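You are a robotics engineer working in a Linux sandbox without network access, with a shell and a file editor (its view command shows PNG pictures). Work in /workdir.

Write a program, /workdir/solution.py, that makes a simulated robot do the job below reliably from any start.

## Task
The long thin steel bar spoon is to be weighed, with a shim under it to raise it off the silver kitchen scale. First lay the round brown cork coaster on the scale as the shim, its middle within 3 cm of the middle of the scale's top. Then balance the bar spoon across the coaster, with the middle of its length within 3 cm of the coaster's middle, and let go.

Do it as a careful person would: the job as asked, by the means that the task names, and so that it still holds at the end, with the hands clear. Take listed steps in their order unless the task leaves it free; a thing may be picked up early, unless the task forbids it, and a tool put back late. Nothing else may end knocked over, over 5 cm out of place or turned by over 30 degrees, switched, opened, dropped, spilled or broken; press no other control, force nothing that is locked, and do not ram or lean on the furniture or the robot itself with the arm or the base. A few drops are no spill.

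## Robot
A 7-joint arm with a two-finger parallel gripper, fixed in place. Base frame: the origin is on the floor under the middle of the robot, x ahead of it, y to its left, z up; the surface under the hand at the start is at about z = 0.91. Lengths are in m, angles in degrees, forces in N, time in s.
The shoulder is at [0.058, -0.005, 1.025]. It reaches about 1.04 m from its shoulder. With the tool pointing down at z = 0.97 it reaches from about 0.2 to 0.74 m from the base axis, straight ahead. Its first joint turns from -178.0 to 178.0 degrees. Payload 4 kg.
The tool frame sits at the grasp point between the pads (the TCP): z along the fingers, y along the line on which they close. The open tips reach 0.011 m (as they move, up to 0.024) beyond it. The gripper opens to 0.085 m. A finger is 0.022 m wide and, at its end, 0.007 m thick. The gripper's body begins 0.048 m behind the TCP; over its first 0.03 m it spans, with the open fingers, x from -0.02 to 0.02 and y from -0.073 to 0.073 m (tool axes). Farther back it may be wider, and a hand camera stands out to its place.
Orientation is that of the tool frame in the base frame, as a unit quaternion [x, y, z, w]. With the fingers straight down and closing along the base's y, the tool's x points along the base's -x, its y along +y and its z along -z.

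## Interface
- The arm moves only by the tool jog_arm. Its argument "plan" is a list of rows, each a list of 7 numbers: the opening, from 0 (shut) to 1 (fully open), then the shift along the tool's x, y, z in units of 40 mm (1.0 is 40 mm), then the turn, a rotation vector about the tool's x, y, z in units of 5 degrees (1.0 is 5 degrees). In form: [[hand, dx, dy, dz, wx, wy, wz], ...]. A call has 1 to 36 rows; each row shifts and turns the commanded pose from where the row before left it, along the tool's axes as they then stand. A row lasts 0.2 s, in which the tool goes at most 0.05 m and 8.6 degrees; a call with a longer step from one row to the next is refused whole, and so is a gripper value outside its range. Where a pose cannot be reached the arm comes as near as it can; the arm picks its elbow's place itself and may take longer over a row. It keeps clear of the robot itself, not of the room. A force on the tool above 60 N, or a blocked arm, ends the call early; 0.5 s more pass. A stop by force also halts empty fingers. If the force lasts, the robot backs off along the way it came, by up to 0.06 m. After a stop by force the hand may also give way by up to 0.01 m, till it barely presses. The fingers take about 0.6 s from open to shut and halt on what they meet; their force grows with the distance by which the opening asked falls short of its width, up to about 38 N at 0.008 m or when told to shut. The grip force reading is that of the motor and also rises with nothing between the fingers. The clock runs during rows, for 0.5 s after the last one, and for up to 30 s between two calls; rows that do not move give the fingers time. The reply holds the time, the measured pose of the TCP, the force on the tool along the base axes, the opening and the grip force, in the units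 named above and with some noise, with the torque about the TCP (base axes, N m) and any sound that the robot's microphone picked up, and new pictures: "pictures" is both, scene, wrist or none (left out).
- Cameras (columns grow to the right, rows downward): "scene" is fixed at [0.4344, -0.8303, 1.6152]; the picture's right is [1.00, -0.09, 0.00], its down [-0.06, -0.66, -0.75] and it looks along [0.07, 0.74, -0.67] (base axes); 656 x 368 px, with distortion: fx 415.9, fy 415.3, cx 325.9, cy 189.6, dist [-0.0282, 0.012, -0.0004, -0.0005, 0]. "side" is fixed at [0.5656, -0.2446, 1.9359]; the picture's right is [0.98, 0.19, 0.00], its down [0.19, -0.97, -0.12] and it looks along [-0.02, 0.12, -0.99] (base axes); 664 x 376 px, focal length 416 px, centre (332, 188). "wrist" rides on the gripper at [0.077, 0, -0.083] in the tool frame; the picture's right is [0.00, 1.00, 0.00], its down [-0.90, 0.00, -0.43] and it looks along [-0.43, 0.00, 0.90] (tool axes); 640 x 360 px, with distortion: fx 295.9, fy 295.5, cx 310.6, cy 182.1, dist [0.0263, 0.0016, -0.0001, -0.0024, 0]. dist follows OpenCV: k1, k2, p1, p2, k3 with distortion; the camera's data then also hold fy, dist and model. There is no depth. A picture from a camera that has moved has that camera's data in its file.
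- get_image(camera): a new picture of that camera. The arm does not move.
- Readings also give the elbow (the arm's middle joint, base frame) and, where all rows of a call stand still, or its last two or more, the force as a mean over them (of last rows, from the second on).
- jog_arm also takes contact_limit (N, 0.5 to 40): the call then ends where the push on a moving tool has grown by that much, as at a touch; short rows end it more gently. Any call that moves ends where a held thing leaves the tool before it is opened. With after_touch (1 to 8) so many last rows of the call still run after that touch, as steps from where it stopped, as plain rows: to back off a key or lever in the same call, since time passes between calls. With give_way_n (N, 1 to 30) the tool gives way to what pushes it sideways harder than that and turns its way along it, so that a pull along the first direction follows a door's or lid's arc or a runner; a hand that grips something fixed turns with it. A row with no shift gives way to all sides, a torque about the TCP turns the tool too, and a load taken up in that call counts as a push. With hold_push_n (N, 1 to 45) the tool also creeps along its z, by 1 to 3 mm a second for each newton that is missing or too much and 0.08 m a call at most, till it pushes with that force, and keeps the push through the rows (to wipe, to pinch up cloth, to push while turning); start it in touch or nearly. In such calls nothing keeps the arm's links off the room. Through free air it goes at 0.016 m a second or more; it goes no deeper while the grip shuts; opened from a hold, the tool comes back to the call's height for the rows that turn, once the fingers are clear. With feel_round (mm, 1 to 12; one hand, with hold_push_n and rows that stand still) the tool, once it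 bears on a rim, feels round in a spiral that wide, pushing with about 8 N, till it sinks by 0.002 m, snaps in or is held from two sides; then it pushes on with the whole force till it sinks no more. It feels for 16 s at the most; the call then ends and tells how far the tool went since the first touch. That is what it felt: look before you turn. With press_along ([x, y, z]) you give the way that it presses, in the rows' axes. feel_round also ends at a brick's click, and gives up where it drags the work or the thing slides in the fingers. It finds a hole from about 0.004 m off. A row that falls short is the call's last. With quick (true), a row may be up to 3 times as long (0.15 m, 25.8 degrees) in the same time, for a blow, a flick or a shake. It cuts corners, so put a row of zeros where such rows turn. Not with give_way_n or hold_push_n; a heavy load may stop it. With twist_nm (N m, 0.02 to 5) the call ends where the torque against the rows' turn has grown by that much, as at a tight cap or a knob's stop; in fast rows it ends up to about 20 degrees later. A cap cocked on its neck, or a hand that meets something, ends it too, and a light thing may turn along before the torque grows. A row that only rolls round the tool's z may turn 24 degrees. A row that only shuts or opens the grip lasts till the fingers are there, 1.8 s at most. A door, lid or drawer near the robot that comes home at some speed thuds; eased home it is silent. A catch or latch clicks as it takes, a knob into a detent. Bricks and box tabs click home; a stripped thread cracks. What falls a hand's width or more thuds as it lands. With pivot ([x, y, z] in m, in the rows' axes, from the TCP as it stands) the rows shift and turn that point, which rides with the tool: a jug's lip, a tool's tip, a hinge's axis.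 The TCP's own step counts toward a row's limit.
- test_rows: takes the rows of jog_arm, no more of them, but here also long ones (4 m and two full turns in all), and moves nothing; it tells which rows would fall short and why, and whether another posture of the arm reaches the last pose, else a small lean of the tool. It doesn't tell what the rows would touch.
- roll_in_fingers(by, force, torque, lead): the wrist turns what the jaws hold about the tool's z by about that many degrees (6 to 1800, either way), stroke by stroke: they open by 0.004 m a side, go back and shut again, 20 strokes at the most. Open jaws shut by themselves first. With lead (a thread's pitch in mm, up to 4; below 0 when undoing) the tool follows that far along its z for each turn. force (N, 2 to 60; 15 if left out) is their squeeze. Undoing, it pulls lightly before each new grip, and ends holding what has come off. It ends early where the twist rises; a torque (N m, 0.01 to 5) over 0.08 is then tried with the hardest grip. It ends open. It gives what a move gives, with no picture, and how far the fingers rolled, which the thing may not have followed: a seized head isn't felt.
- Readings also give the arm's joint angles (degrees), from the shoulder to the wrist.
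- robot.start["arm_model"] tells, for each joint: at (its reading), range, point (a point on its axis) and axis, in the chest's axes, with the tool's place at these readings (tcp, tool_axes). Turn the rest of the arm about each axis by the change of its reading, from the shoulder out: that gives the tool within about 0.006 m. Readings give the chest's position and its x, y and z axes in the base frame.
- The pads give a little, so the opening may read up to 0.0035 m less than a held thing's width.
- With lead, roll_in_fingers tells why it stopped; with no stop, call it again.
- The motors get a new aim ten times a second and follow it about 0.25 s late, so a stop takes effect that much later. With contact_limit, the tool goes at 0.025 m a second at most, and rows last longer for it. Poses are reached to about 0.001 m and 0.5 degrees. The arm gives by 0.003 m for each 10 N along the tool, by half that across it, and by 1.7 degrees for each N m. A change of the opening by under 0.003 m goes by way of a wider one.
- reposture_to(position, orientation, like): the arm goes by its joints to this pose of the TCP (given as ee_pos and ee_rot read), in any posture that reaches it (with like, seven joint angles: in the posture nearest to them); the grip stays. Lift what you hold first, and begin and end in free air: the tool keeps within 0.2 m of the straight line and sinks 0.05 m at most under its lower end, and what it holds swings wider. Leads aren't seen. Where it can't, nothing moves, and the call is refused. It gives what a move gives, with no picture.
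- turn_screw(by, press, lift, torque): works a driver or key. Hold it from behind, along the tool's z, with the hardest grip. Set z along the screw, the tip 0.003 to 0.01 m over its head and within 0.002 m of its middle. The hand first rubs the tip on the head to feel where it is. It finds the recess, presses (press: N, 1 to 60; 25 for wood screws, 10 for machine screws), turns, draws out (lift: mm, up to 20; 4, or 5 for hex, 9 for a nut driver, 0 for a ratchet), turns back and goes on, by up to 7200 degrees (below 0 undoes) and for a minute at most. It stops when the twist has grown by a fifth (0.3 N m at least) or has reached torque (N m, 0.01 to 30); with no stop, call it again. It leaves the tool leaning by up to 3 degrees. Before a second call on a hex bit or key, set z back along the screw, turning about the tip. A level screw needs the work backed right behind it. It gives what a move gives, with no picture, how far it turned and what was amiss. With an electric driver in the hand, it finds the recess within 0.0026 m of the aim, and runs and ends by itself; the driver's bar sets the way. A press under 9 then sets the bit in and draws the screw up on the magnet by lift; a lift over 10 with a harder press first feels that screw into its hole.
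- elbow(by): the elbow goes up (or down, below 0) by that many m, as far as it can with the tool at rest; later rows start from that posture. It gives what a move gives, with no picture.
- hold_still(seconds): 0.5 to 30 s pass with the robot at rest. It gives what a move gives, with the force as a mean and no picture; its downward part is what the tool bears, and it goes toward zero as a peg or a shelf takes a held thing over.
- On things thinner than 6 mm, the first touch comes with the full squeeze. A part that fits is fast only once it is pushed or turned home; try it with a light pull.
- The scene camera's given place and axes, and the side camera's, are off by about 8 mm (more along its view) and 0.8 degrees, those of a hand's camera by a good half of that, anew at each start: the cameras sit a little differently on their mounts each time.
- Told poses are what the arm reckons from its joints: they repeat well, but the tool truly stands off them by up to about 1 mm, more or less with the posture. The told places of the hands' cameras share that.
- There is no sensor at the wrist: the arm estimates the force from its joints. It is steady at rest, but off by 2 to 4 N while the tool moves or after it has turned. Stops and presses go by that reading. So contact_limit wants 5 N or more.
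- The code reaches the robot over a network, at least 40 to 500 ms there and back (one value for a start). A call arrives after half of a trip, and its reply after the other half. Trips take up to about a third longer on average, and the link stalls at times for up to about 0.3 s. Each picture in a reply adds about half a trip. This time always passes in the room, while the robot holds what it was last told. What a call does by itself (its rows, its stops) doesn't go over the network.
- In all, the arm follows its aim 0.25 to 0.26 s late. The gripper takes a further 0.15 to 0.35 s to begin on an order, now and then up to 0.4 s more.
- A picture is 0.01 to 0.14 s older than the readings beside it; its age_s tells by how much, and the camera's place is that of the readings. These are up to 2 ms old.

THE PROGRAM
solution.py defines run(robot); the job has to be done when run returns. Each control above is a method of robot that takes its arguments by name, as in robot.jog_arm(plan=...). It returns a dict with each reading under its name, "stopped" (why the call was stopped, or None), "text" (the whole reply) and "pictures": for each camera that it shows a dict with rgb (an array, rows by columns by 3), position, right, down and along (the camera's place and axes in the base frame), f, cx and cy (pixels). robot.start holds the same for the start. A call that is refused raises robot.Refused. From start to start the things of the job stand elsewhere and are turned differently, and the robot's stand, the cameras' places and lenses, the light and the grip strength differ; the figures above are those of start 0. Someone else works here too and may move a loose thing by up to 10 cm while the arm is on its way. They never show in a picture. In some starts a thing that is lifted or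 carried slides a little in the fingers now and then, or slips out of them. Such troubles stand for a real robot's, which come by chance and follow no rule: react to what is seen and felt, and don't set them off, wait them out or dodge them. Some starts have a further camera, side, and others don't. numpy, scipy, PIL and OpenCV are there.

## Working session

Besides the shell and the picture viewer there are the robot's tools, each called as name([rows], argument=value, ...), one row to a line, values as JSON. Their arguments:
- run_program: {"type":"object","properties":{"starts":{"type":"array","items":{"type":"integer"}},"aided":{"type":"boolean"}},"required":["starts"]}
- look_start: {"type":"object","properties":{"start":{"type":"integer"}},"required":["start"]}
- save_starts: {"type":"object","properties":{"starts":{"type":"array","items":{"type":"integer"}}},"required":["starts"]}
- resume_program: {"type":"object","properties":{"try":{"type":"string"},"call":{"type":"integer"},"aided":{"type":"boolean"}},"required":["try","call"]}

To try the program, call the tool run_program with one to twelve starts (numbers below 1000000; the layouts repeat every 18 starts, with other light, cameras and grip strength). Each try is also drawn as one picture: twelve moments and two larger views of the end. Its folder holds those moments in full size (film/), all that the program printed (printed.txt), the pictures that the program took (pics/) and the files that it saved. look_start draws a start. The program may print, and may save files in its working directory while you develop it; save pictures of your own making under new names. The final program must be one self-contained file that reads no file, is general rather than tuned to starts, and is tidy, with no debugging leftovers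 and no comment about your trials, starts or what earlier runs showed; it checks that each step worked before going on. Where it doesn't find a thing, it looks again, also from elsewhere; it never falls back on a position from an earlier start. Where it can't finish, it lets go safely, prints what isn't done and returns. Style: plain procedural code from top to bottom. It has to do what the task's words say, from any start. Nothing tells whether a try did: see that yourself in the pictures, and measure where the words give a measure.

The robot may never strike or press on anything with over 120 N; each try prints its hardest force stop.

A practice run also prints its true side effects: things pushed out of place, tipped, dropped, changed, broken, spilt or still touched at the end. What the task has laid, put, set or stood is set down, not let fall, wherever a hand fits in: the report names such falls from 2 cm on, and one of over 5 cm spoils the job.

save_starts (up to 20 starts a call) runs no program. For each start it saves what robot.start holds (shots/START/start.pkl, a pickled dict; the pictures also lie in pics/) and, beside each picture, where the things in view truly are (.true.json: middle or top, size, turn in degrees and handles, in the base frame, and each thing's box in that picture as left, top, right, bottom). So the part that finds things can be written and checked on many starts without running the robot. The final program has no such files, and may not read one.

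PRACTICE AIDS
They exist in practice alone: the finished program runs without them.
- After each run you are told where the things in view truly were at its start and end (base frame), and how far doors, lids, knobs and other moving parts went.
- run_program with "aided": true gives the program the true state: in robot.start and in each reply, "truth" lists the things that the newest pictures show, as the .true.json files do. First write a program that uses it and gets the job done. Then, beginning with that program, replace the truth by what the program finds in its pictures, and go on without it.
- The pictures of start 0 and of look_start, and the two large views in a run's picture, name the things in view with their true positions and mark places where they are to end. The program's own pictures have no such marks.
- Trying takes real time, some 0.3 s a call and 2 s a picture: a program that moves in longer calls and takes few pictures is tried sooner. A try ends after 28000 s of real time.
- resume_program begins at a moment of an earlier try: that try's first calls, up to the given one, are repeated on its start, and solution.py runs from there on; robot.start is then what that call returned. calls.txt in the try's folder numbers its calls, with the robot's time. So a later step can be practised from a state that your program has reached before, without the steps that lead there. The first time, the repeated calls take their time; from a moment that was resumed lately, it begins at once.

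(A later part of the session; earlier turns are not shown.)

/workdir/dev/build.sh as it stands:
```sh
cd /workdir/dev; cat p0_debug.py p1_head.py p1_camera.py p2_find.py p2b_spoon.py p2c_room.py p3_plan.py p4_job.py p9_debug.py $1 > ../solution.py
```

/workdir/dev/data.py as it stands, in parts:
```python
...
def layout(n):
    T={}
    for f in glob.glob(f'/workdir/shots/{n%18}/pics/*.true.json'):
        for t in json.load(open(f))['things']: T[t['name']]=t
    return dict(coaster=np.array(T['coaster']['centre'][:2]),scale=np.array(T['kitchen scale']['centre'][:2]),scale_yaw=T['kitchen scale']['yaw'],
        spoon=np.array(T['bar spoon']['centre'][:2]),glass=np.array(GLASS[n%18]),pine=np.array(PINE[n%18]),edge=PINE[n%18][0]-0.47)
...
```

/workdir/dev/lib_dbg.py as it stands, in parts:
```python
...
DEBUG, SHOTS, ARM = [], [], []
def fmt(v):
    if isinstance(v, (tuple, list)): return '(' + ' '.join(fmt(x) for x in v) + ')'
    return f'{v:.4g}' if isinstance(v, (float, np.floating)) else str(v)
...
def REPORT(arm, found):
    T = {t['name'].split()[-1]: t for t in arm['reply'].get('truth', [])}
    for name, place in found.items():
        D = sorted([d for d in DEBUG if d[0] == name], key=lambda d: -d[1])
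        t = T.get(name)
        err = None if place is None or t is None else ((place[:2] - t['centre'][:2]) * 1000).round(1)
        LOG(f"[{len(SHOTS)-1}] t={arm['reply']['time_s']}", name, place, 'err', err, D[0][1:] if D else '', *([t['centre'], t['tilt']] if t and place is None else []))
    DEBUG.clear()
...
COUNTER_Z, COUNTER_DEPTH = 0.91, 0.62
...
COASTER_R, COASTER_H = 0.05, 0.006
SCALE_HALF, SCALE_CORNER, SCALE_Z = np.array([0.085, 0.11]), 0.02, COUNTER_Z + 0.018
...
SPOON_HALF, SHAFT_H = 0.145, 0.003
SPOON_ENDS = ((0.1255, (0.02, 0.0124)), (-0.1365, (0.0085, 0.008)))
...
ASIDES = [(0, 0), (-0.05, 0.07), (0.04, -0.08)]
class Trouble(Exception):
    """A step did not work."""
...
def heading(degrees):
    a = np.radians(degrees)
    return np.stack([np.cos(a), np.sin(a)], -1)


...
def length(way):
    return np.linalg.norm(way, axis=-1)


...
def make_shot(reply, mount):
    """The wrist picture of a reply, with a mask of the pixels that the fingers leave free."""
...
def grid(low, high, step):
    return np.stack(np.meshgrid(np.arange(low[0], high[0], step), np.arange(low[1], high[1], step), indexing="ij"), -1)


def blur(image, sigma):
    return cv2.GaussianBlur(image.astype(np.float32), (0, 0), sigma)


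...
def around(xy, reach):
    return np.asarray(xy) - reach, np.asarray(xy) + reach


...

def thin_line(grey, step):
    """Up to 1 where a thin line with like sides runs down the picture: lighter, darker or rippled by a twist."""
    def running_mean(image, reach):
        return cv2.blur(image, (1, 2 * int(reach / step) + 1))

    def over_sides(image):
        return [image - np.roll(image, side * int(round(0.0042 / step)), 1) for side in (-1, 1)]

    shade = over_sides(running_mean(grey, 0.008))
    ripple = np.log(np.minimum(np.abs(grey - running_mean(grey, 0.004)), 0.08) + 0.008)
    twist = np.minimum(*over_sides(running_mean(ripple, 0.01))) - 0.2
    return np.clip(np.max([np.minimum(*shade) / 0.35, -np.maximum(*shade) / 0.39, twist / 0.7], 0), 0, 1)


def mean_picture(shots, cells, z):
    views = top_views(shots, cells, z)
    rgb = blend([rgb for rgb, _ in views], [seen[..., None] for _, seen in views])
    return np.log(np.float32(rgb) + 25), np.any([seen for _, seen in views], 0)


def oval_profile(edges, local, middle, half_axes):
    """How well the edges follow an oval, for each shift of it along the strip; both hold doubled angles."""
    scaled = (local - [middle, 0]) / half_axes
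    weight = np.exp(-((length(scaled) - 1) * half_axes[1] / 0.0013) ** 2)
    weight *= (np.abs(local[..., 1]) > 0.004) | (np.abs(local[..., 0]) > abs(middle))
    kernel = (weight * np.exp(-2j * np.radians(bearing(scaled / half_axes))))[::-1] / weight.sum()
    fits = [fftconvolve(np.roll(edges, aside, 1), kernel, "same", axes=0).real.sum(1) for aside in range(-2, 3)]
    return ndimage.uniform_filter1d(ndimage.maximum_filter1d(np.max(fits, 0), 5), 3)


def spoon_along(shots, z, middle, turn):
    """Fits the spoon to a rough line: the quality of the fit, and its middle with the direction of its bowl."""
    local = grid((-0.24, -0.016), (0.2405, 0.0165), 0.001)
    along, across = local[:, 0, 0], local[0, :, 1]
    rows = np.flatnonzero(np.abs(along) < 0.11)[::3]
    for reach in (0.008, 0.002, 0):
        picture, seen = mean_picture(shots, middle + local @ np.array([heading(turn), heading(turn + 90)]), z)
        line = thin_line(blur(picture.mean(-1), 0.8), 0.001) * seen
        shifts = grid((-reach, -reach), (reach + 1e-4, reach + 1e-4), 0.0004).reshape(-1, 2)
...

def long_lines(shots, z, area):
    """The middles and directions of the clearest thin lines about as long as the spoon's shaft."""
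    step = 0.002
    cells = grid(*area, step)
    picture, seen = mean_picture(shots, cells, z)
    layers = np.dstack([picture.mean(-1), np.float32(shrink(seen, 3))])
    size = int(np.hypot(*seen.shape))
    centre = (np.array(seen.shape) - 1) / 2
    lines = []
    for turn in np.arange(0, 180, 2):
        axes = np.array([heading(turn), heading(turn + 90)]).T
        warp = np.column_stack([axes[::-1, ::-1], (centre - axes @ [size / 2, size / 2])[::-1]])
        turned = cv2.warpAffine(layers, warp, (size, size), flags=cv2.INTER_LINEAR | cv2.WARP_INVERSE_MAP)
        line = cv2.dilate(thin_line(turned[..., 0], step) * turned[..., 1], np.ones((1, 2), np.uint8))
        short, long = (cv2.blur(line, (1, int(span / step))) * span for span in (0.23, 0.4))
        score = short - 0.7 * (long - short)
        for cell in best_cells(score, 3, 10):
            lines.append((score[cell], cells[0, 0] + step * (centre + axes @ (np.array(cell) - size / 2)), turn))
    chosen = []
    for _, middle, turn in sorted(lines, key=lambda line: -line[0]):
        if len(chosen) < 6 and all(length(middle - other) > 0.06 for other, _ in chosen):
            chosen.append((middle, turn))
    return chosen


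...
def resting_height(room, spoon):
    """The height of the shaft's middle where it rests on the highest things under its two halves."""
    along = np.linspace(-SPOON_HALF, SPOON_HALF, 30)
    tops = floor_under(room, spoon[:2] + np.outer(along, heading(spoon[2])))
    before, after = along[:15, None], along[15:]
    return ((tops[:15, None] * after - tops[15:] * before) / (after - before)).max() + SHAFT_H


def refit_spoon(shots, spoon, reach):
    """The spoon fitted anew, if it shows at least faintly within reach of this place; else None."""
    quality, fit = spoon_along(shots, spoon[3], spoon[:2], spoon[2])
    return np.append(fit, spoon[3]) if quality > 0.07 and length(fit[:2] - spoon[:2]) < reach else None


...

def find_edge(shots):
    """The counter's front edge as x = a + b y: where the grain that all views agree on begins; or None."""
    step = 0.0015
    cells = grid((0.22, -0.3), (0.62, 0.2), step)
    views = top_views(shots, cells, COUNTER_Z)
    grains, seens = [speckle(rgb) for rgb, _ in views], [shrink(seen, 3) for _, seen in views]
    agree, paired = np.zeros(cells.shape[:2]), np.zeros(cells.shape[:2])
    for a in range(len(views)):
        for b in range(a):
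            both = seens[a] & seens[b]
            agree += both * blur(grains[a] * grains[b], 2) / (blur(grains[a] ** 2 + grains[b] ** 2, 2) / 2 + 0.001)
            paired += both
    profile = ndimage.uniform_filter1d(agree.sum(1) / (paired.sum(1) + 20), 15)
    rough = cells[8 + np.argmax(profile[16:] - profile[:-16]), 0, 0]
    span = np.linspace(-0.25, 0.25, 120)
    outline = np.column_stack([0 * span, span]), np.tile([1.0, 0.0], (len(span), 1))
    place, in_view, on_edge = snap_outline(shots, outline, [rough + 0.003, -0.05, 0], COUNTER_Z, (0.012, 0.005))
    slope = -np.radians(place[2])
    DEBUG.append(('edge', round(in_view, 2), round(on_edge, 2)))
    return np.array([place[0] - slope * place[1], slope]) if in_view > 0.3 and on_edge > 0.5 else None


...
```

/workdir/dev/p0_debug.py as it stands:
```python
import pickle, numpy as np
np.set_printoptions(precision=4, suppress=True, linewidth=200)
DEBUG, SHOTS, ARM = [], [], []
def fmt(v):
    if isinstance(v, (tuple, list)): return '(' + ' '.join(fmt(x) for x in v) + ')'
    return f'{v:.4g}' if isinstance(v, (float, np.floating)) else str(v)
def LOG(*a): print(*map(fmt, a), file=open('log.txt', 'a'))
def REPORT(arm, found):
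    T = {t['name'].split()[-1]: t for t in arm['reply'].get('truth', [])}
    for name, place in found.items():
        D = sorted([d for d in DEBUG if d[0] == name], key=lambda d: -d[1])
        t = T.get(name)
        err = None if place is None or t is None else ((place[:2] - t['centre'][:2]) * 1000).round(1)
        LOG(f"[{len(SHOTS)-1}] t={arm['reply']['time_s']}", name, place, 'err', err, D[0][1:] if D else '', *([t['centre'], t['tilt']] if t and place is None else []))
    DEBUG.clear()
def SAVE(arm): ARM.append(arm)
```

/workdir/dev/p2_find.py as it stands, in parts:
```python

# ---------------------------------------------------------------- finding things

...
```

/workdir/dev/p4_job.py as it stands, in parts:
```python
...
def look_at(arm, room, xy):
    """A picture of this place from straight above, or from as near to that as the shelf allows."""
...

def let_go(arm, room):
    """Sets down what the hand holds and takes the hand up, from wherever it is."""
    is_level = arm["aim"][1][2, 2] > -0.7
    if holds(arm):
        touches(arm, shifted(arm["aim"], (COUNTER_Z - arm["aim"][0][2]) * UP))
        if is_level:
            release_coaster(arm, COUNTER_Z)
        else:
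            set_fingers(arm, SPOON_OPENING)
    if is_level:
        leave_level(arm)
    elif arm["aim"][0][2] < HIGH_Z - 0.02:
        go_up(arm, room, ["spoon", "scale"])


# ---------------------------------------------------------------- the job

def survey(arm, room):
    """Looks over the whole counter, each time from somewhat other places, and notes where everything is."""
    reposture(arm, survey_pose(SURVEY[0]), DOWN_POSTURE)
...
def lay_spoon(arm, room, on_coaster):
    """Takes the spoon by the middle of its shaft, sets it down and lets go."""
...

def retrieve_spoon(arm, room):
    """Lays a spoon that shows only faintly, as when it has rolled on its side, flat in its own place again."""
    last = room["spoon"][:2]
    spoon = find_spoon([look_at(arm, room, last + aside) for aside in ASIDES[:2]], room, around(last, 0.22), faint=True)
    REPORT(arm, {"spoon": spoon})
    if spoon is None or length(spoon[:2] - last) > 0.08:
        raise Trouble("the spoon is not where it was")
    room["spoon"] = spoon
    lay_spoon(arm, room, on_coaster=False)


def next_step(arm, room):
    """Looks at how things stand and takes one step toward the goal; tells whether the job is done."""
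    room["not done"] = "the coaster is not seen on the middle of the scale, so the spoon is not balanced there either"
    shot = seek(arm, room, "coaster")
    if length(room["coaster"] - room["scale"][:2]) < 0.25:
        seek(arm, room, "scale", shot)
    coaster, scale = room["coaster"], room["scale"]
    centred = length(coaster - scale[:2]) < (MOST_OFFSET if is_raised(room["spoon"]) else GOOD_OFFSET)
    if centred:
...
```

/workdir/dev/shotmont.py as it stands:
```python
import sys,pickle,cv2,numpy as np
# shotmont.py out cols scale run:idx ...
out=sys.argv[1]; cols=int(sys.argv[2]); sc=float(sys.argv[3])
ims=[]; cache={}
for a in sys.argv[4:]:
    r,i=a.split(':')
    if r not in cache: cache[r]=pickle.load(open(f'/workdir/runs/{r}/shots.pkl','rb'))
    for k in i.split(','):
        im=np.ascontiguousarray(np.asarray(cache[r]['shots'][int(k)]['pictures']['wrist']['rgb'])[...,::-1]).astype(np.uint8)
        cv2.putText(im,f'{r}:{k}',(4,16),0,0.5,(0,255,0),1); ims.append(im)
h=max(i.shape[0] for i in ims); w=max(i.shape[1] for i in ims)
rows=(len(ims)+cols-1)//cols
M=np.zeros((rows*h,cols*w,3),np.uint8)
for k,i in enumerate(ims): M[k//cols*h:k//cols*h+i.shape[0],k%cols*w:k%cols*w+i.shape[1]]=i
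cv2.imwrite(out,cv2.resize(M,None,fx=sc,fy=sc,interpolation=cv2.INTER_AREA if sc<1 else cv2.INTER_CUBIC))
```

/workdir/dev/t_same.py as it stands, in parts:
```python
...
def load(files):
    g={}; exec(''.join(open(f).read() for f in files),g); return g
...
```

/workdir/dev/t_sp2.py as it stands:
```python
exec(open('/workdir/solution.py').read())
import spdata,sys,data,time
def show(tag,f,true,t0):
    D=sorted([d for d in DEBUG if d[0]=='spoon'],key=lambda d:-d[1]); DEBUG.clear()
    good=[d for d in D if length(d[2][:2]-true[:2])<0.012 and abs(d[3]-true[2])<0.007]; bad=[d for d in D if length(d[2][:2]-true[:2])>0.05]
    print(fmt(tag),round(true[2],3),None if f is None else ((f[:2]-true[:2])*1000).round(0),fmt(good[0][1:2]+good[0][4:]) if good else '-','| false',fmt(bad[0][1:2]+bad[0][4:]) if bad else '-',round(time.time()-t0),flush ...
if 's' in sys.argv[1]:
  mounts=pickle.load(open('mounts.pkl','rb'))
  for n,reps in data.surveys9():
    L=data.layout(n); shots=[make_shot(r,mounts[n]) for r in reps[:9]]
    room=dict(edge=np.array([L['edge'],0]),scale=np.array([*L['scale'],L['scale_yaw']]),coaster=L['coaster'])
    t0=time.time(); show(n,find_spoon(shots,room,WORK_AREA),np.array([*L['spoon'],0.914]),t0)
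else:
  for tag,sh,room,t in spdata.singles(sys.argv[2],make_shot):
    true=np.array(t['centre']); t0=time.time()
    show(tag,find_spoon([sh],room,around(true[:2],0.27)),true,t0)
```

```bash
cd /workdir/runs; for d in $(ls -d 029_start*); do echo "== $d"; grep -vE "^\[.* (edge|scale) |^posts" $d/log.txt | sed -E 's/; the commanded pose[^[]*/ /; s/ \([0-9.]+ \[.*$//' | cut -c1-190; done
```

```text
== 029_start119
[8] t=32.9 coaster [ 0.485  -0.0601] err [ 1.  -2.1]
[8] t=32.9 spoon [  0.6017   0.0945 360.0628   0.913 ] err [-0.3 -1.5]
[9] t=65.1 coaster [ 0.4852 -0.0599] err [ 1.2 -1.9]
slide [ 0.4852 -0.0599] [ 0.3946 -0.08  ] 12.51 0 0.02285
[10] t=71.6 coaster [ 0.4853 -0.0597] err [ 1.3 -1.7]
[11] t=80.6 coaster [ 0.3962 -0.0821] err [ 1.2 -2.1]
pinch (0 40) [ 0.3962 -0.0821] [0.3804 0.0037]
scale_from_hand [ 0.4788 -0.3416 49.1049] [ 0.4772 -0.3436 49.2322] 0.2125 1 0.0059
[13] t=126.0 coaster [ 0.4844 -0.3403] err [ 2.4 -2.3]
[14] t=133.5 spoon [  0.6047   0.0945 360.0628   0.913 ] err [ 2.7 -1.5]
grasp 0.06279 6 0
stopped stopped in row 7: the force on the tool changed by as much as was asked [0.6016 0.0945 0.9351] 0.02
carry [ 0.4604 -0.      0.981 ] 0 25
stopped stopped in row 1: the held thing left the tool [0.6024 0.094  0.9808] 0
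TRACE (lay_spoon set_spoon_down carry_spoon move travel) opening 0 width 0 0 143.4 , -220.0] chest position: [0.0, -0.0, 1.0247] chest axes: [[1.0, 0.0, 0.0], [0.0, 1.0, 0.0], [0.0, 0.0, 1.0
TROUBLE a move was stopped: stopped in row 1: the held thing left the tool 
[23] t=169.4 coaster [ 0.4829 -0.3396] err [ 0.9 -1.6]
[23] t=169.4 spoon [0.6049 0.0934 0.3125 0.913 ] err [ 1.9 -1.6]
[24] t=183.1 coaster [ 0.4842 -0.3402] err [ 2.2 -2.2]
[25] t=190.0 spoon [0.6049 0.0934 0.3125 0.913 ] err [ 1.9 -1.6]
grasp 0.3125 6 0
stopped stopped in row 7: the force on the tool changed by as much as was asked [0.6026 0.0931 0.9352] 0.0205
carry [ 0.4599 -0.      0.981 ] 0.1033 25
stopped stopped in row 10: the held thing left the tool [0.4631 0.0016 0.9813] 0
TRACE (lay_spoon set_spoon_down carry_spoon move travel) opening 0 width 0.004 0 202.2 ] chest position: [0.0, -0.0, 1.0247] chest axes: [[1.0, -0.0001, 0.0], [0.0001, 1.0, 0.0], [0.0, 0.0, 
TROUBLE a move was stopped: stopped in row 10: the held thing left the tool 
[34] t=229.5 coaster [ 0.4832 -0.3395] err [ 1.2 -1.5]
[34] t=229.5 spoon [0.5445 0.0525 0.4581 0.913 ] err [ 1.5 -1.5]
[35] t=261.6 coaster [ 0.4841 -0.3406] err [ 2.1 -2.6]
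[36] t=269.8 spoon [0.5445 0.0519 0.7706 0.913 ] err [ 1.5 -2.1]
grasp 0.7706 6 0
stopped stopped in row 6: the force on the tool changed by as much as was asked [0.5423 0.0517 0.9351] 0.0196
carry [ 0.4604 -0.      0.981 ] 0.5629 25
[37] t=285.2 coaster [ 0.4836 -0.3402] err [ 1.6 -2.2]
stopped stopped in row 8: the force on the tool changed by as much as was asked [ 0.4837 -0.3417  0.9588] 0.004
release 0.004 [ 0.0019 -0.      0.0003]
[38] t=294.7 coaster [ 0.4843 -0.3396] err [ 2.3 -1.6]
[38] t=294.7 spoon [ 0.4857 -0.345  23.9597  0.937 ] err [ 2.7 -3. ]
== 029_start121
[8] t=35.7 coaster [ 0.5576 -0.0421] err [ 0.6 -0.1]
[8] t=35.7 spoon [0.564  0.1179 0.4167 0.913 ] err [-0.   0.9]
[9] t=69.9 coaster [ 0.5577 -0.0421] err [ 0.7 -0.1]
slide [ 0.5577 -0.0421] [ 0.3939 -0.06  ] 6.237 0 0.02666
[10] t=77.7 coaster [ 0.5576 -0.0418] err [0.6 0.2]
[11] t=90.0 coaster [ 0.3949 -0.0597] err [0.9 0.3]
pinch (0 40) [ 0.3949 -0.0597] [0.3794 0.0005]
scale_from_hand [ 0.4829 -0.3051 26.6708] [ 0.4818 -0.3054 26.7734] 0.3125 0.74 0.006
[13] t=140.0 coaster [ 0.4825 -0.3068] err [0.5 0.2]
[14] t=149.0 spoon [0.566  0.1173 0.1042 0.913 ] err [2.  0.3]
grasp 0.1042 6 0
stopped stopped in row 6: the force on the tool changed by as much as was asked [0.5641 0.1175 0.9363] 0.0192
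carry [ 0.4594 -0.3     0.981 ] -0.115 5
stopped stopped in row 20: the held thing left the tool [ 0.471  -0.256   0.9822] 0
TRACE (lay_spoon set_spoon_down carry_spoon move travel) opening 0 width 0.0039 0 165.2 on: [-0.0001, -0.0002, 1.0249] chest axes: [[1.0, -0.0001, 0.0], [0.0001, 1.0, 0.0001], [0.0, -0.0001,
TROUBLE a move was stopped: stopped in row 20: the held thing left the tool 
[23] t=200.5 coaster [ 0.4819 -0.3059] err [-0.1  1.1]
[23] t=200.5 spoon None err None
[24] t=231.1 coaster [ 0.4825 -0.3066] err [0.5 0.4]
[25] t=237.3 spoon None err None
[26] t=247.3 spoon None err None
[27] t=258.4 spoon None err None
[29] t=270.4 spoon None err None
TROUBLE the spoon is not where it was
[38] t=307.6 coaster [ 0.4817 -0.3057] err [-0.3  1.3]
[38] t=307.6 spoon None err None
[39] t=339.5 coaster [ 0.4827 -0.3067] err [0.7 0.3]
[40] t=345.4 spoon None err None
[41] t=354.6 spoon None err None
[42] t=365.6 spoon None err None
[44] t=378.2 spoon None err None
TROUBLE the spoon is not where it was
[53] t=415.9 coaster [ 0.482  -0.3058] err [0.  1.2]
[53] t=415.9 spoon None err None
[54] t=447.7 coaster [ 0.4825 -0.3068] err [0.5 0.2]
[55] t=453.3 spoon None err None
[56] t=462.1 spoon None err None
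[57] t=471.8 spoon None err None
[59] t=485.0 spoon None err None
TROUBLE the spoon is not where it was
[68] t=521.5 coaster [ 0.482  -0.3059] err [0.  1.1]
[68] t=521.5 spoon None err None
[69] t=548.5 coaster [ 0.4826 -0.3067] err [0.6 0.3]
[70] t=554.1 spoon None err None
[71] t=561.9 spoon None err None
[72] t=570.4 spoon None err None
[74] t=582.1 spoon None err None
TROUBLE the spoon is not where it was
[83] t=616.2 coaster [ 0.4818 -0.306 ] err [-0.2  1. ]
[83] t=616.2 spoon None err None
[84] t=643.9 coaster [ 0.4825 -0.3067] err [0.5 0.3]
[85] t=649.3 spoon None err None
[86] t=656.3 spoon None err None
[87] t=664.4 spoon None err None
[89] t=675.1 spoon None err None
TROUBLE the spoon is not where it was
[98] t=713.0 coaster [ 0.4819 -0.3057] err [-0.1  1.3]
[98] t=713.0 spoon None err None
[99] t=741.2 coaster [ 0.4825 -0.3068] err [0.5 0.2]
[100] t=747.4 spoon None err None
[101] t=756.6 spoon None err None
[102] t=766.0 spoon None err None
[104] t=777.9 spoon None err None
TROUBLE the spoon is not where it was
[113] t=814.5 coaster [ 0.4822 -0.3059] err [0.2 1.1]
[113] t=814.5 spoon None err None
[114] t=842.3 coaster [ 0.4826 -0.3066] err [0.6 0.4]
[115] t=848.2 spoon None err None
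[116] t=856.7 spoon None err None
[117] t=866.5 spoon None err None
[119] t=879.3 spoon None err None
TROUBLE the spoon is not where it was
[128] t=914.6 coaster [ 0.4818 -0.3057] err [-0.2  1.3]
[128] t=914.6 spoon None err None
[129] t=938.1 coaster [ 0.4824 -0.3068] err [0.4 0.2]
[130] t=943.5 spoon None err None
[131] t=951.1 spoon None err None
[132] t=960.9 spoon None err None
[134] t=971.0 spoon None err None
TROUBLE the spoon is not where it was
[143] t=1005.7 coaster [ 0.4821 -0.3058] err [0.1 1.2]
[143] t=1005.7 spoon None err None
[144] t=1035.9 coaster [ 0.4825 -0.3069] err [0.5 0.1]
[145] t=1041.7 spoon None err None
[146] t=1050.3 spoon None err None
[147] t=1059.6 spoon None err None
[149] t=1070.4 spoon None err None
TROUBLE the spoon is not where it was
```

```bash
cd /workdir/dev && python shotmont.py m.png 2 1.0 029_start121:24,25,26,27 && grep -E "^\[(23|25|26|27|29)\].* spoon" ../runs/029_start121/log.txt | cut -c1-160
```

```text
[23] t=200.5 spoon None err None (0.08 [ 0.474 -0.226  0.75 ] 0.929) (0.476 -0.227 0.93) 93
[25] t=237.3 spoon None err None (0.09 [  0.479  -0.225 180.854] 0.913) (0.476 -0.227 0.93) 93
[26] t=247.3 spoon None err None (0.08 [  0.549  -0.225 180.625] 0.913) (0.476 -0.227 0.93) 93
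[27] t=258.4 spoon None err None (0.09 [  0.483  -0.227 181.708] 0.929) (0.476 -0.227 0.93) 93
[29] t=270.4 spoon None err None (0.11 [  0.479  -0.226 176.396] 0.929) (0.476 -0.227 0.93) 93
```

View /workdir/dev/m.png

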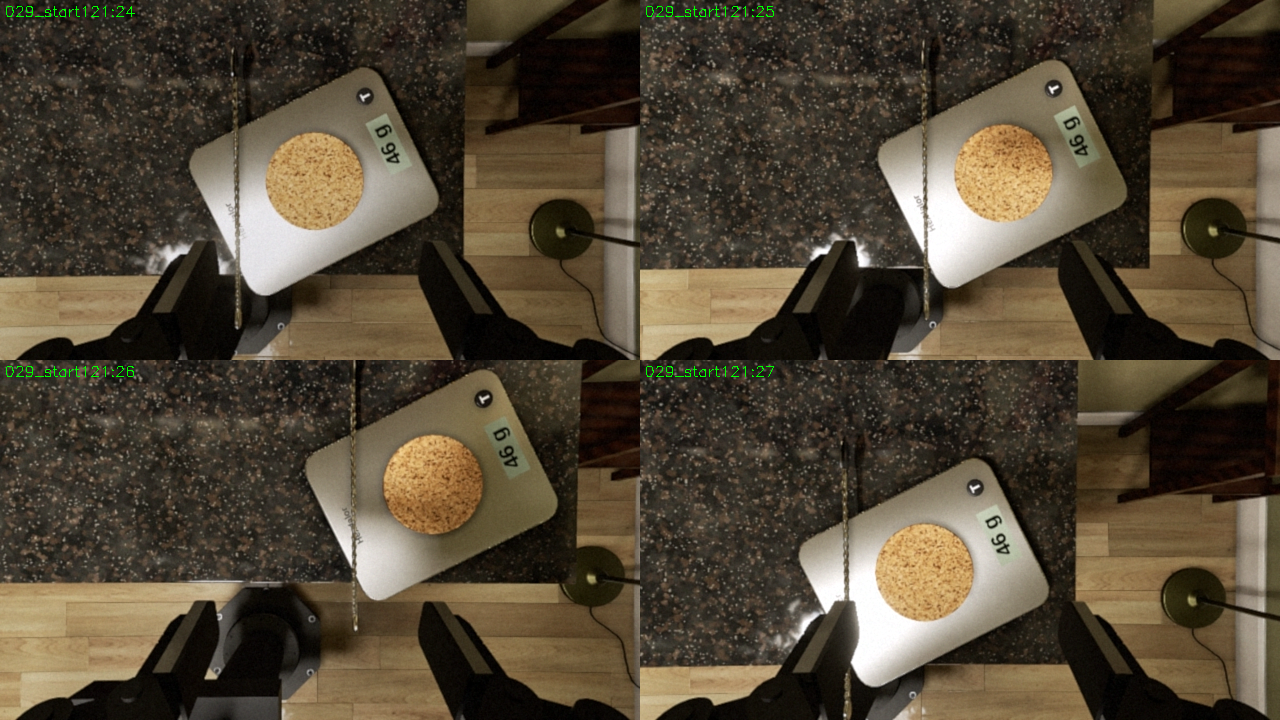

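```bash
cd /workdir/dev && cp p2b_spoon.py p2b_spoon_v4.py && python - <<'EOF'
s=open('p2b_spoon.py').read()
old=s[s.index('def spoon_along'):s.index('def long_lines')]
new='''def strip_along(shots, z, middle, turn):
    """Lays a narrow strip on the thin line near a rough one: its middle, direction, picture and what is in view."""
    along, across = STRIP[:, 0, 0], STRIP[0, :, 1]
    rows = np.flatnonzero(np.abs(along) < 0.11)[::3]
    for reach in (0.008, 0.002, 0):
        picture, seen = mean_picture(shots, middle + STRIP @ np.array([heading(turn), heading(turn + 90)]), z)
        line = thin_line(blur(picture.mean(-1), 0.8), 0.001) * seen
        shifts = grid((-reach, -reach), (reach + 1e-4, reach + 1e-4), 0.0004).reshape(-1, 2)
        columns = (shifts.mean(1, keepdims=True) + np.diff(shifts) * along[rows] / 0.22 - across[0]) / 0.001
        strengths = ndimage.map_coordinates(blur(line, 1), np.broadcast_arrays(rows, columns), order=1).sum(1)
        near, far = shifts[strengths.argmax()]
        middle, turn = middle + (near + far) / 2 * heading(turn + 90), turn + np.degrees((far - near) / 0.22)
    return middle, turn, picture, seen


def line_profiles(picture, seen, low, high):
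    """For each shift along the strip, how clearly a shaft runs from low to high, and a line on past both ends."""
    along, across = STRIP[:, 0, 0], STRIP[0, :, 1]
    line = (thin_line(blur(picture.mean(-1), 0.8), 0.001) * seen)[:, np.abs(across) < 0.0015].max(1)
    sides = picture[:, 1:6].mean(1) - picture[:, -6:-1].mean(1)
    alike = np.clip(1.15 - length(ndimage.uniform_filter1d(sides, 15, axis=0)), 0, 1)
    shown = seen[:, len(across) // 2]

    def stretch(profile, start, end):
        kernel = 1.0 * ((along >= start) & (along <= end))
        total, count = (np.correlate(values, kernel, "same") for values in (profile * shown, shown))
        return total / np.maximum(count, kernel.sum() / 2)

    return stretch(line * alike, low, high), stretch(line, -0.175, -0.15) + stretch(line, 0.15, 0.175)


def spoon_along(shots, z, middle, turn):
    """Fits the spoon to a rough line: the quality of the fit, and its middle with the direction of its bowl."""
    middle, turn, picture, seen = strip_along(shots, z, middle, turn)
    slopes = np.gradient(blur(picture, 1), axis=(0, 1))
    edges = ((slopes[0] + 1j * slopes[1]) ** 2).mean(-1)
    edges *= seen / (np.abs(edges) + 0.0025)
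    best = (-1, None)
    for way in (1, -1):
        shaft, beyond = line_profiles(picture, seen, *sorted((-0.12 * way, 0.1 * way)))
        bowl, knob = (oval_profile(edges, way * place, half_axes) for place, half_axes in SPOON_ENDS)
        quality = np.maximum(shaft - 0.4 * beyond, 0) * (2 * bowl + knob) / 3
        k = quality.argmax()
        if quality[k] > best[0]:
            best = (quality[k], np.array([*(middle + STRIP[k, 0, 0] * heading(turn)), turn + 90 - 90 * way]))
    DEBUG.append(('spoon', round(best[0], 2), best[1].round(3), z))
    return best


def shaft_along(shots, z, middle, turn, last):
    """The same by the shaft alone, which leaves the middle vague; places near the last known one are favoured."""
    middle, turn, picture, seen = strip_along(shots, z, middle, turn)
    shaft, beyond = line_profiles(picture, seen, -0.135, 0.135)
    places = middle + STRIP[:, :1, 0] * heading(turn)
    quality = shaft - 0.2 * beyond - 2 * np.maximum(length(places - last) - 0.02, 0)
    k = quality.argmax()
    DEBUG.append(('spoon', round(quality[k], 2), np.append(places[k], turn).round(3), z))
    return quality[k], np.append(places[k], turn)


'''
s=s.replace(old,new)
s=s.replace("def oval_profile(edges, local, middle, half_axes):","def oval_profile(edges, middle, half_axes):").replace("(local - [middle, 0])","(STRIP - [middle, 0])").replace("local[..., 1]","STRIP[..., 1]").replace("local[..., 0]","STRIP[..., 0]")
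s=s.replace('''

def thin_line(''','''

# ---------------------------------------------------------------- finding the spoon

STRIP = grid((-0.24, -0.016), (0.2405, 0.0165), 0.001)


def thin_line(''',1)
old=s[s.index('def refit_spoon'):]
new='''def settled(shots, room, spoon):
    """The spoon moved along the line of sight to the height at which it would rest there."""
    eye = np.mean([shot["eye"] for shot in shots], 0)
    for _ in range(2):
        z = resting_height(room, spoon)
        spoon = np.array([*(spoon[:2] + (eye[:2] - spoon[:2]) * (z - spoon[3]) / (eye[2] - spoon[3])), spoon[2], z])
    return spoon


def refit_spoon(shots, spoon, reach):
    """The spoon fitted anew, if it shows at least faintly within reach of this place; else None."""
    quality, fit = spoon_along(shots, spoon[3], spoon[:2], spoon[2])
    return np.append(fit, spoon[3]) if quality > 0.07 and length(fit[:2] - spoon[:2]) < reach else None


def find_spoon(shots, room, area):
    """The middle of the spoon's length, the direction of its bowl and the height of its shaft, or None."""
    unmoved = refit_spoon(shots, room["spoon"], 0.012) if "spoon" in room else None
    if unmoved is not None:
        return unmoved
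    fits = []
    for z in np.linspace(COUNTER_Z, SCALE_Z + COASTER_H, 4) + SHAFT_H:
        _, spoon = max((spoon_along(shots, z, *line) for line in long_lines(shots, z, area)), key=lambda fit: fit[0])
        quality, spoon = spoon_along(shots, z, spoon[:2], spoon[2])
        fits.append((quality, np.append(spoon, z)))
    quality, spoon = max(fits, key=lambda fit: fit[0])
    return refit_spoon(shots, settled(shots, room, spoon), 0.025) if quality > 0.15 else None


def find_shaft(shots, room):
    """The spoon near where it was last, judged by its shaft in the picture that shows that best; or None."""
    last, z = room["spoon"], room["spoon"][3]
    fits = []
    for shot in shots:
        lines = [(last[:2] + aside * heading(last[2] + 90), last[2] + askew)
                 for aside in np.arange(-0.06, 0.061, 0.008) for askew in range(-12, 13, 4)]
        lines += long_lines([shot], z, around(last[:2], 0.24))
        fits += [(*shaft_along([shot], z, *line, last[:2]), shot) for line in lines]
    quality, spoon, shot = max(fits, key=lambda fit: fit[0])
    return settled([shot], room, np.append(spoon, z)) if quality > 0.4 else None
'''
s=s.replace(old,new)
open('p2b_spoon.py','w').write(s)
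EOF
sh build.sh; cp ../solution.py lib_dbg.py
cat > t_shaft.py <<'EOF'
exec(open('lib_dbg.py').read())
import time,data,sys
CASES=[('029_start121',[25,26,27,40,41,42],(0.471,-0.256,2,0.931)),('021_start0',[39,40,41,52,53,54],(0.5568,-0.2799,-45,0.931)),('020_start0',[40,41,42],(0.5523,-0.2782,-48,0.931)),('020_start5',[44],None),('020_start3',[32,34],None),('019_start85',[20,22,23],None),('019_start83',[17,19],None),('019_start88',[16],None),('020_start16',[48],None)]
for run,ks,last in CASES:
    D=pickle.load(open(f'/workdir/runs/{run}/shots.pkl','rb')); L=data.layout(int(run.split('start')[1]))
    for k in ks:
        T={t['name'].split()[-1]:t for r in D['shots'][:k+1] for t in r.get('truth',[])}; t=T['spoon']; true=np.array(t['centre'][:2])
        room=dict(scale=np.array([*L['scale'],L['scale_yaw']]),coaster=np.array(T['coaster']['centre'][:2]),spoon=np.array(last or (*(true+[0.015,-0.025]),t['yaw']+5,t['centre'][2])))
        DEBUG.clear(); t0=time.time(); f=find_shaft([make_shot(D['shots'][k],D['mount'])],room)
        off=lambda p:np.array([(p[:2]-true)@heading(t['yaw']),(p[:2]-true)@heading(t['yaw']+90),(p[2]-t['yaw']+90)%180-90])
        on=lambda d:abs(off(d[2])[1])<0.012 and abs(off(d[2])[2])<8
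        print(run,k,t['tilt'],None if f is None else (off(f)*[1000,1000,1]).round(0),'true',max([d[1] for d in DEBUG if on(d)],default=0),'blind',max([d[1] for d in DEBUG[-6:] if on(d)],default=0),'false',max(d[1] for d in DEBUG if not on(d)),round(time.time()-t0,1))
EOF
python t_shaft.py
```

```text
029_start121 25 93 [15.  1. -1.] true 0.52 blind 0.5 false 0.17 3.8
029_start121 26 93 [-4.  1. -0.] true 0.58 blind 0.57 false 0.21 3.5
029_start121 27 93 [-7. -1.  1.] true 0.56 blind 0.53 false 0.26 3.0
029_start121 40 93 [-5. -0.  0.] true 0.48 blind 0.47 false 0.15 3.9
029_start121 41 93 [-6.  1. -0.] true 0.55 blind 0.55 false 0.16 4.0
029_start121 42 93 [-5. -1.  1.] true 0.55 blind 0.55 false 0.25 4.1
021_start0 39 91 [-80.   1.  -0.] true 0.62 blind 0.61 false 0.17 3.5
021_start0 40 91 [-49.   0.   0.] true 0.61 blind 0.6 false 0.22 3.9
021_start0 41 91 [-17.   4.  -3.] true 0.49 blind 0.46 false 0.21 3.9
021_start0 52 91 [-57.   0.   1.] true 0.66 blind 0.65 false 0.19 3.9
021_start0 53 91 [-50.  -0.   0.] true 0.63 blind 0.63 false 0.22 3.4
021_start0 54 91 [-17.   4.  -3.] true 0.5 blind 0.46 false 0.21 2.8
020_start0 40 5 None true 0.0 blind 0 false 0.12 2.8
020_start0 41 5 None true 0.0 blind 0 false -0.0 2.8
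020_start0 42 5 None true 0.0 blind 0 false 0.07 3.0
020_start5 44 4 [-30.  -3.   0.] true 0.78 blind 0.77 false 0.34 2.9
020_start3 32 11 [-25.  -0.  -1.] true 0.6 blind 0.6 false 0.2 3.3
020_start3 34 11 None true 0.3 blind 0.3 false 0.15 3.2
019_start85 20 4 [24.  0. -0.] true 0.58 blind 0.54 false 0.16 2.9
019_start85 22 4 [21.  1. -0.] true 0.55 blind 0.54 false 0.19 2.8
019_start85 23 4 [11.  0.  0.] true 0.59 blind 0.58 false 0.2 3.2
019_start83 17 3 [-2. -2. -2.] true 0.46 blind 0.43 false 0.17 3.3
019_start83 19 3 [-6. -3.  2.] true 0.42 blind 0.42 false 0.2 2.9
019_start88 16 0 [ 6. -1.  0.] true 0.7 blind 0.7 false 0.28 3.2
020_start16 48 0 [15. -0. -0.] true 0.67 blind 0.67 false 0.26 3.5
```

```bash
cd /workdir/dev && cat > t_shaft2.py <<'EOF'
exec(open('lib_dbg.py').read())
import data
CASES=[('029_start121',[25,26,27]),('029_start121',[40,41,42]),('029_start121',[55,56,57]),('021_start0',[39,40,41]),('021_start0',[52,53,54]),('021_start0',[65,66,67]),('022_start0',[10,11,12]),('020_start3',[32,34]),('019_start85',[20,22,23]),('019_start83',[17,19,20])]
for run,ks in CASES:
    D=pickle.load(open(f'/workdir/runs/{run}/shots.pkl','rb'))
    T={t['name'].split()[-1]:t for r in D['shots'][:ks[0]+1] for t in r.get('truth',[])}; t=T['spoon']; true=np.array(t['centre'][:2]); z=t['centre'][2]
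    shots=[make_shot(D['shots'][k],D['mount']) for k in ks]
    res=[]
    for line in long_lines(shots,z,around(true+[.03,.03],.24)):
        m,tu,pic,seen=strip_along(shots,z,*line); sh,be=line_profiles(pic,seen,-0.135,0.135); P=m+STRIP[:,:1,0]*heading(tu)
        near=length(P-true)<0.12
        if near.any(): res.append((round((sh*near).max(),2),abs((m-true)@heading(t['yaw']+90))<0.012,[int(1000*(P[((sh-w*be)*near).argmax()]-true)@heading(t['yaw'])) for w in (0,.1,.2,.4)]))
    res.sort(reverse=True); print(run,ks,t['tilt'],fmt(res[:2]))
EOF
python t_shaft2.py
```

```text
029_start121 [25, 26, 27] 93 ((0.61 True (-7 -6 -3 -1)) (0.6 True (-86 77 77 77)))
029_start121 [40, 41, 42] 93 ((0.59 True (-8 -7 -7 -7)) (0.58 True (-6 -6 -6 -6)))
029_start121 [55, 56, 57] 93 ((0.59 True (-21 -6 -5 -2)) (0.52 True (1 -17 -17 -17)))
021_start0 [39, 40, 41] 91 ((0.72 True (-62 -55 -55 -55)) (0.72 True (-62 -58 -56 -56)))
021_start0 [52, 53, 54] 91 ((0.71 True (-63 -58 -50 -49)) (0.7 True (-62 -55 -49 -48)))
021_start0 [65, 66, 67] 91 ((0.71 True (-7 -1 0 0)) (0.69 True (-63 -58 -56 -56)))
022_start0 [10, 11, 12] 91 ((0.7 True (-62 -57 -56 -56)) (0.69 True (-62 -60 -56 -49)))
020_start3 [32, 34] 11 ((0.53 True (-15 -15 6 6)) (0.53 True (-15 -15 -15 -23)))
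019_start85 [20, 22, 23] 4 ((0.57 True (18 18 -39 -39)) (0.57 True (18 16 13 12)))
019_start83 [17, 19, 20] 3 ((0.44 True (76 72 -22 -23)) (0.39 True (-32 -11 -11 -11)))
```

```bash
cd /workdir/dev && python - <<'EOF'
s=open('p2b_spoon.py').read()
s=s.replace(s[s.index('def shaft_along'):s.index('def long_lines')],'''def shaft_along(shots, z, middle, turn):
    """Fits the shaft alone to a rough line: the quality of the fit, its vaguer middle and its direction."""
    for _ in range(2):
        middle, turn, picture, seen = strip_along(shots, z, middle, turn)
        shaft, beyond = line_profiles(picture, seen, -0.135, 0.135)
        quality = (shaft - 0.3 * beyond) * (np.abs(STRIP[:, 0, 0]) < 0.065)
        middle = middle + STRIP[quality.argmax(), 0, 0] * heading(turn)
    DEBUG.append(('spoon', round(quality.max(), 2), np.append(middle, turn).round(3), z))
    return quality.max(), np.append(middle, turn)


''')
s=s.replace(s[s.index('def find_shaft'):],'''def find_shaft(shots, room):
    """The spoon near where it was last, judged by its shaft alone; None if no such line shows there."""
    last, z = room["spoon"][:2], room["spoon"][3]
    fits = [shaft_along(shots, z, *line) for line in long_lines(shots, z, around(last, 0.27))]
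    quality, spoon = max(fits, key=lambda fit: fit[0] - 4 * max(length(fit[1][:2] - last) - 0.1, 0))
    is_near = length(spoon[:2] - last) < 0.16
    return settled(shots, room, np.append(spoon, z)) if quality > 0.3 and is_near else None
''')
open('p2b_spoon.py','w').write(s)

s=open('p4_job.py').read()
old=s[s.index('def retrieve_spoon'):s.index('def next_step')]
s=s.replace(old,'''def retrieve_spoon(arm, room):
    """Lays a spoon of which only the shaft shows, as when it has rolled on its side, flat in its own place again."""
    spoon = find_shaft([look_at(arm, room, room["spoon"][:2] + aside) for aside in ASIDES], room)
    REPORT(arm, {"spoon": spoon})
    if spoon is None:
        raise Trouble("the spoon is not where it was")
    room["spoon"] = spoon
    lay_spoon(arm, room, on_coaster=False)


''')
old='''            try:
                let_go(arm, room)
            except (Trouble, robot.Refused) as trouble:
                print(f"The hand did not get clear: {trouble}")
'''
assert old in s
s=s.replace(old,"            get_clear(arm, room)\n")
old='''

# ---------------------------------------------------------------- the job
'''
s=s.replace(old,'''

def get_clear(arm, room):
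    for _ in range(3):
        try:
            return let_go(arm, room)
        except (Trouble, arm["robot"].Refused) as trouble:
            print(f"The hand is not yet clear: {trouble}")
'''+old)
open('p4_job.py','w').write(s)
s=open('p2c_room.py').read()
open('p2c_room.py','w').write(s.replace('''

def find_edge(''','''

# ---------------------------------------------------------------- finding the counter's edge and what is in the way

def find_edge(''',1))
s=open('p2_find.py').read()
open('p2_find.py','w').write(s.replace("---- finding things","---- finding the coaster and the scale"))
EOF
sh build.sh; cp ../solution.py lib_dbg.py
cat > t_shaft2.py <<'EOF'
exec(open('lib_dbg.py').read())
import data
CASES=[('029_start121',[25,26,27]),('029_start121',[40,41,42]),('029_start121',[55,56,57]),('021_start0',[39,40,41]),('021_start0',[52,53,54]),('021_start0',[65,66,67]),('022_start0',[10,11,12]),('020_start3',[32,34]),('019_start85',[20,22,23]),('019_start83',[17,19,20])]
for run,ks in CASES:
    D=pickle.load(open(f'/workdir/runs/{run}/shots.pkl','rb')); L=data.layout(int(run.split('start')[1]))
    T={t['name'].split()[-1]:t for r in D['shots'][:ks[0]+1] for t in r.get('truth',[])}; t=T['spoon']; true=np.array(t['centre'][:2]); z=t['centre'][2]
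    shots=[make_shot(D['shots'][k],D['mount']) for k in ks]; out=[]
    off=lambda p:np.array([(p[:2]-true)@heading(t['yaw']),(p[:2]-true)@heading(t['yaw']+90),(p[2]-t['yaw']+90)%180-90])
    on=lambda d:abs(off(d[2])[1])<0.012 and abs(off(d[2])[2])<8
    for d,zz in (([0,0],z),([.03,-.08],0.937),([-.02,.07],0.913)):
        room=dict(scale=np.array([*L['scale'],L['scale_yaw']]),coaster=np.array(T['coaster']['centre'][:2]),spoon=np.array([*(true+d),0,zz]))
        DEBUG.clear(); f=find_shaft(shots,room)
        out+=[None if f is None else (off(f)*[1000,1000,1]).round(0),max([d[1] for d in DEBUG if on(d)],default=0),max([d[1] for d in DEBUG if not on(d)],default=0),'|']
    print(run,ks[0],t['tilt'],*out)
EOF
python t_shaft2.py; python t_sp2.py r 019 | cut -c1-70 | head -12
```

```text
029_start121 25 93 [-3.  0. -0.] 0.6 0.14 | [80.  1.  0.] 0.57 0.26 | None 0.29 0.27 |
029_start121 40 93 [-6.  0. -0.] 0.59 0.29 | [81.  1.  0.] 0.54 0.23 | None 0.25 0.36 |
029_start121 55 93 [-4.  1. -0.] 0.56 0.3 | [79.  1. -0.] 0.57 0.12 | None 0.29 0.26 |
021_start0 39 91 [-58.   0.   0.] 0.67 0.2 | [-55.   0.  -0.] 0.68 0.18 | [-63.  -0.   1.] 0.71 0.33 |
021_start0 52 91 [-51.   0.   0.] 0.66 0.21 | [-54.   0.  -0.] 0.65 0.14 | [-56.  -0.   1.] 0.67 0.3 |
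021_start0 65 91 [-58.   0.   0.] 0.66 0.2 | [-55.   0.  -0.] 0.65 0.25 | [-61.  -0.   1.] 0.65 0.3 |
022_start0 10 91 [-51.   0.   0.] 0.65 0.21 | [-54.   1.  -0.] 0.63 0.11 | [-62.   0.   1.] 0.65 0.34 |
020_start3 32 11 [-25.  -1.  -1.] 0.52 0.36 | [-25.  -1.  -1.] 0.54 0.36 | [-45.  -5.  -1.] 0.48 0.26 |
019_start85 20 4 [12.  1. -0.] 0.53 0.22 | [11.  1. -0.] 0.54 0.27 | [11.  3.  4.] 0.31 0.29 |
019_start83 17 3 [73. -1.  1.] 0.4 0.29 | [-49.  -1.  -1.] 0.43 0.13 | None 0 0.27 |
(83 14) 0.914 [2. 0.] (0.41) | false (0.05) 7
(83 17) 0.936 None (0.18) | false (0.06) 7
(83 19) 0.936 None (0.12) | false (0.04) 6
(83 20) 0.936 [ 3. -2.] (0.25) | false (0.04) 6
(84 14) 0.914 [ 0. -1.] (0.35) | false (0.06) 6
(84 17) 0.936 [ 2. -1.] (0.42) | false (0.06) 6
(85 17) 0.914 [1. 0.] (0.43) | false (0.06) 6
(85 20) 0.936 [-1.  0.] (0.18) | false (0.03) 5
(85 22) 0.936 [-1.  1.] (0.14) | false (0.05) 5
(85 23) 0.936 [0. 1.] (0.23) | false (0.05) 6
(86 14) 0.914 [ 0. -0.] (0.55) | false (0.04) 5
(86 17) 0.936 [ 0. -1.] (0.18) | false (0.09) 5
```

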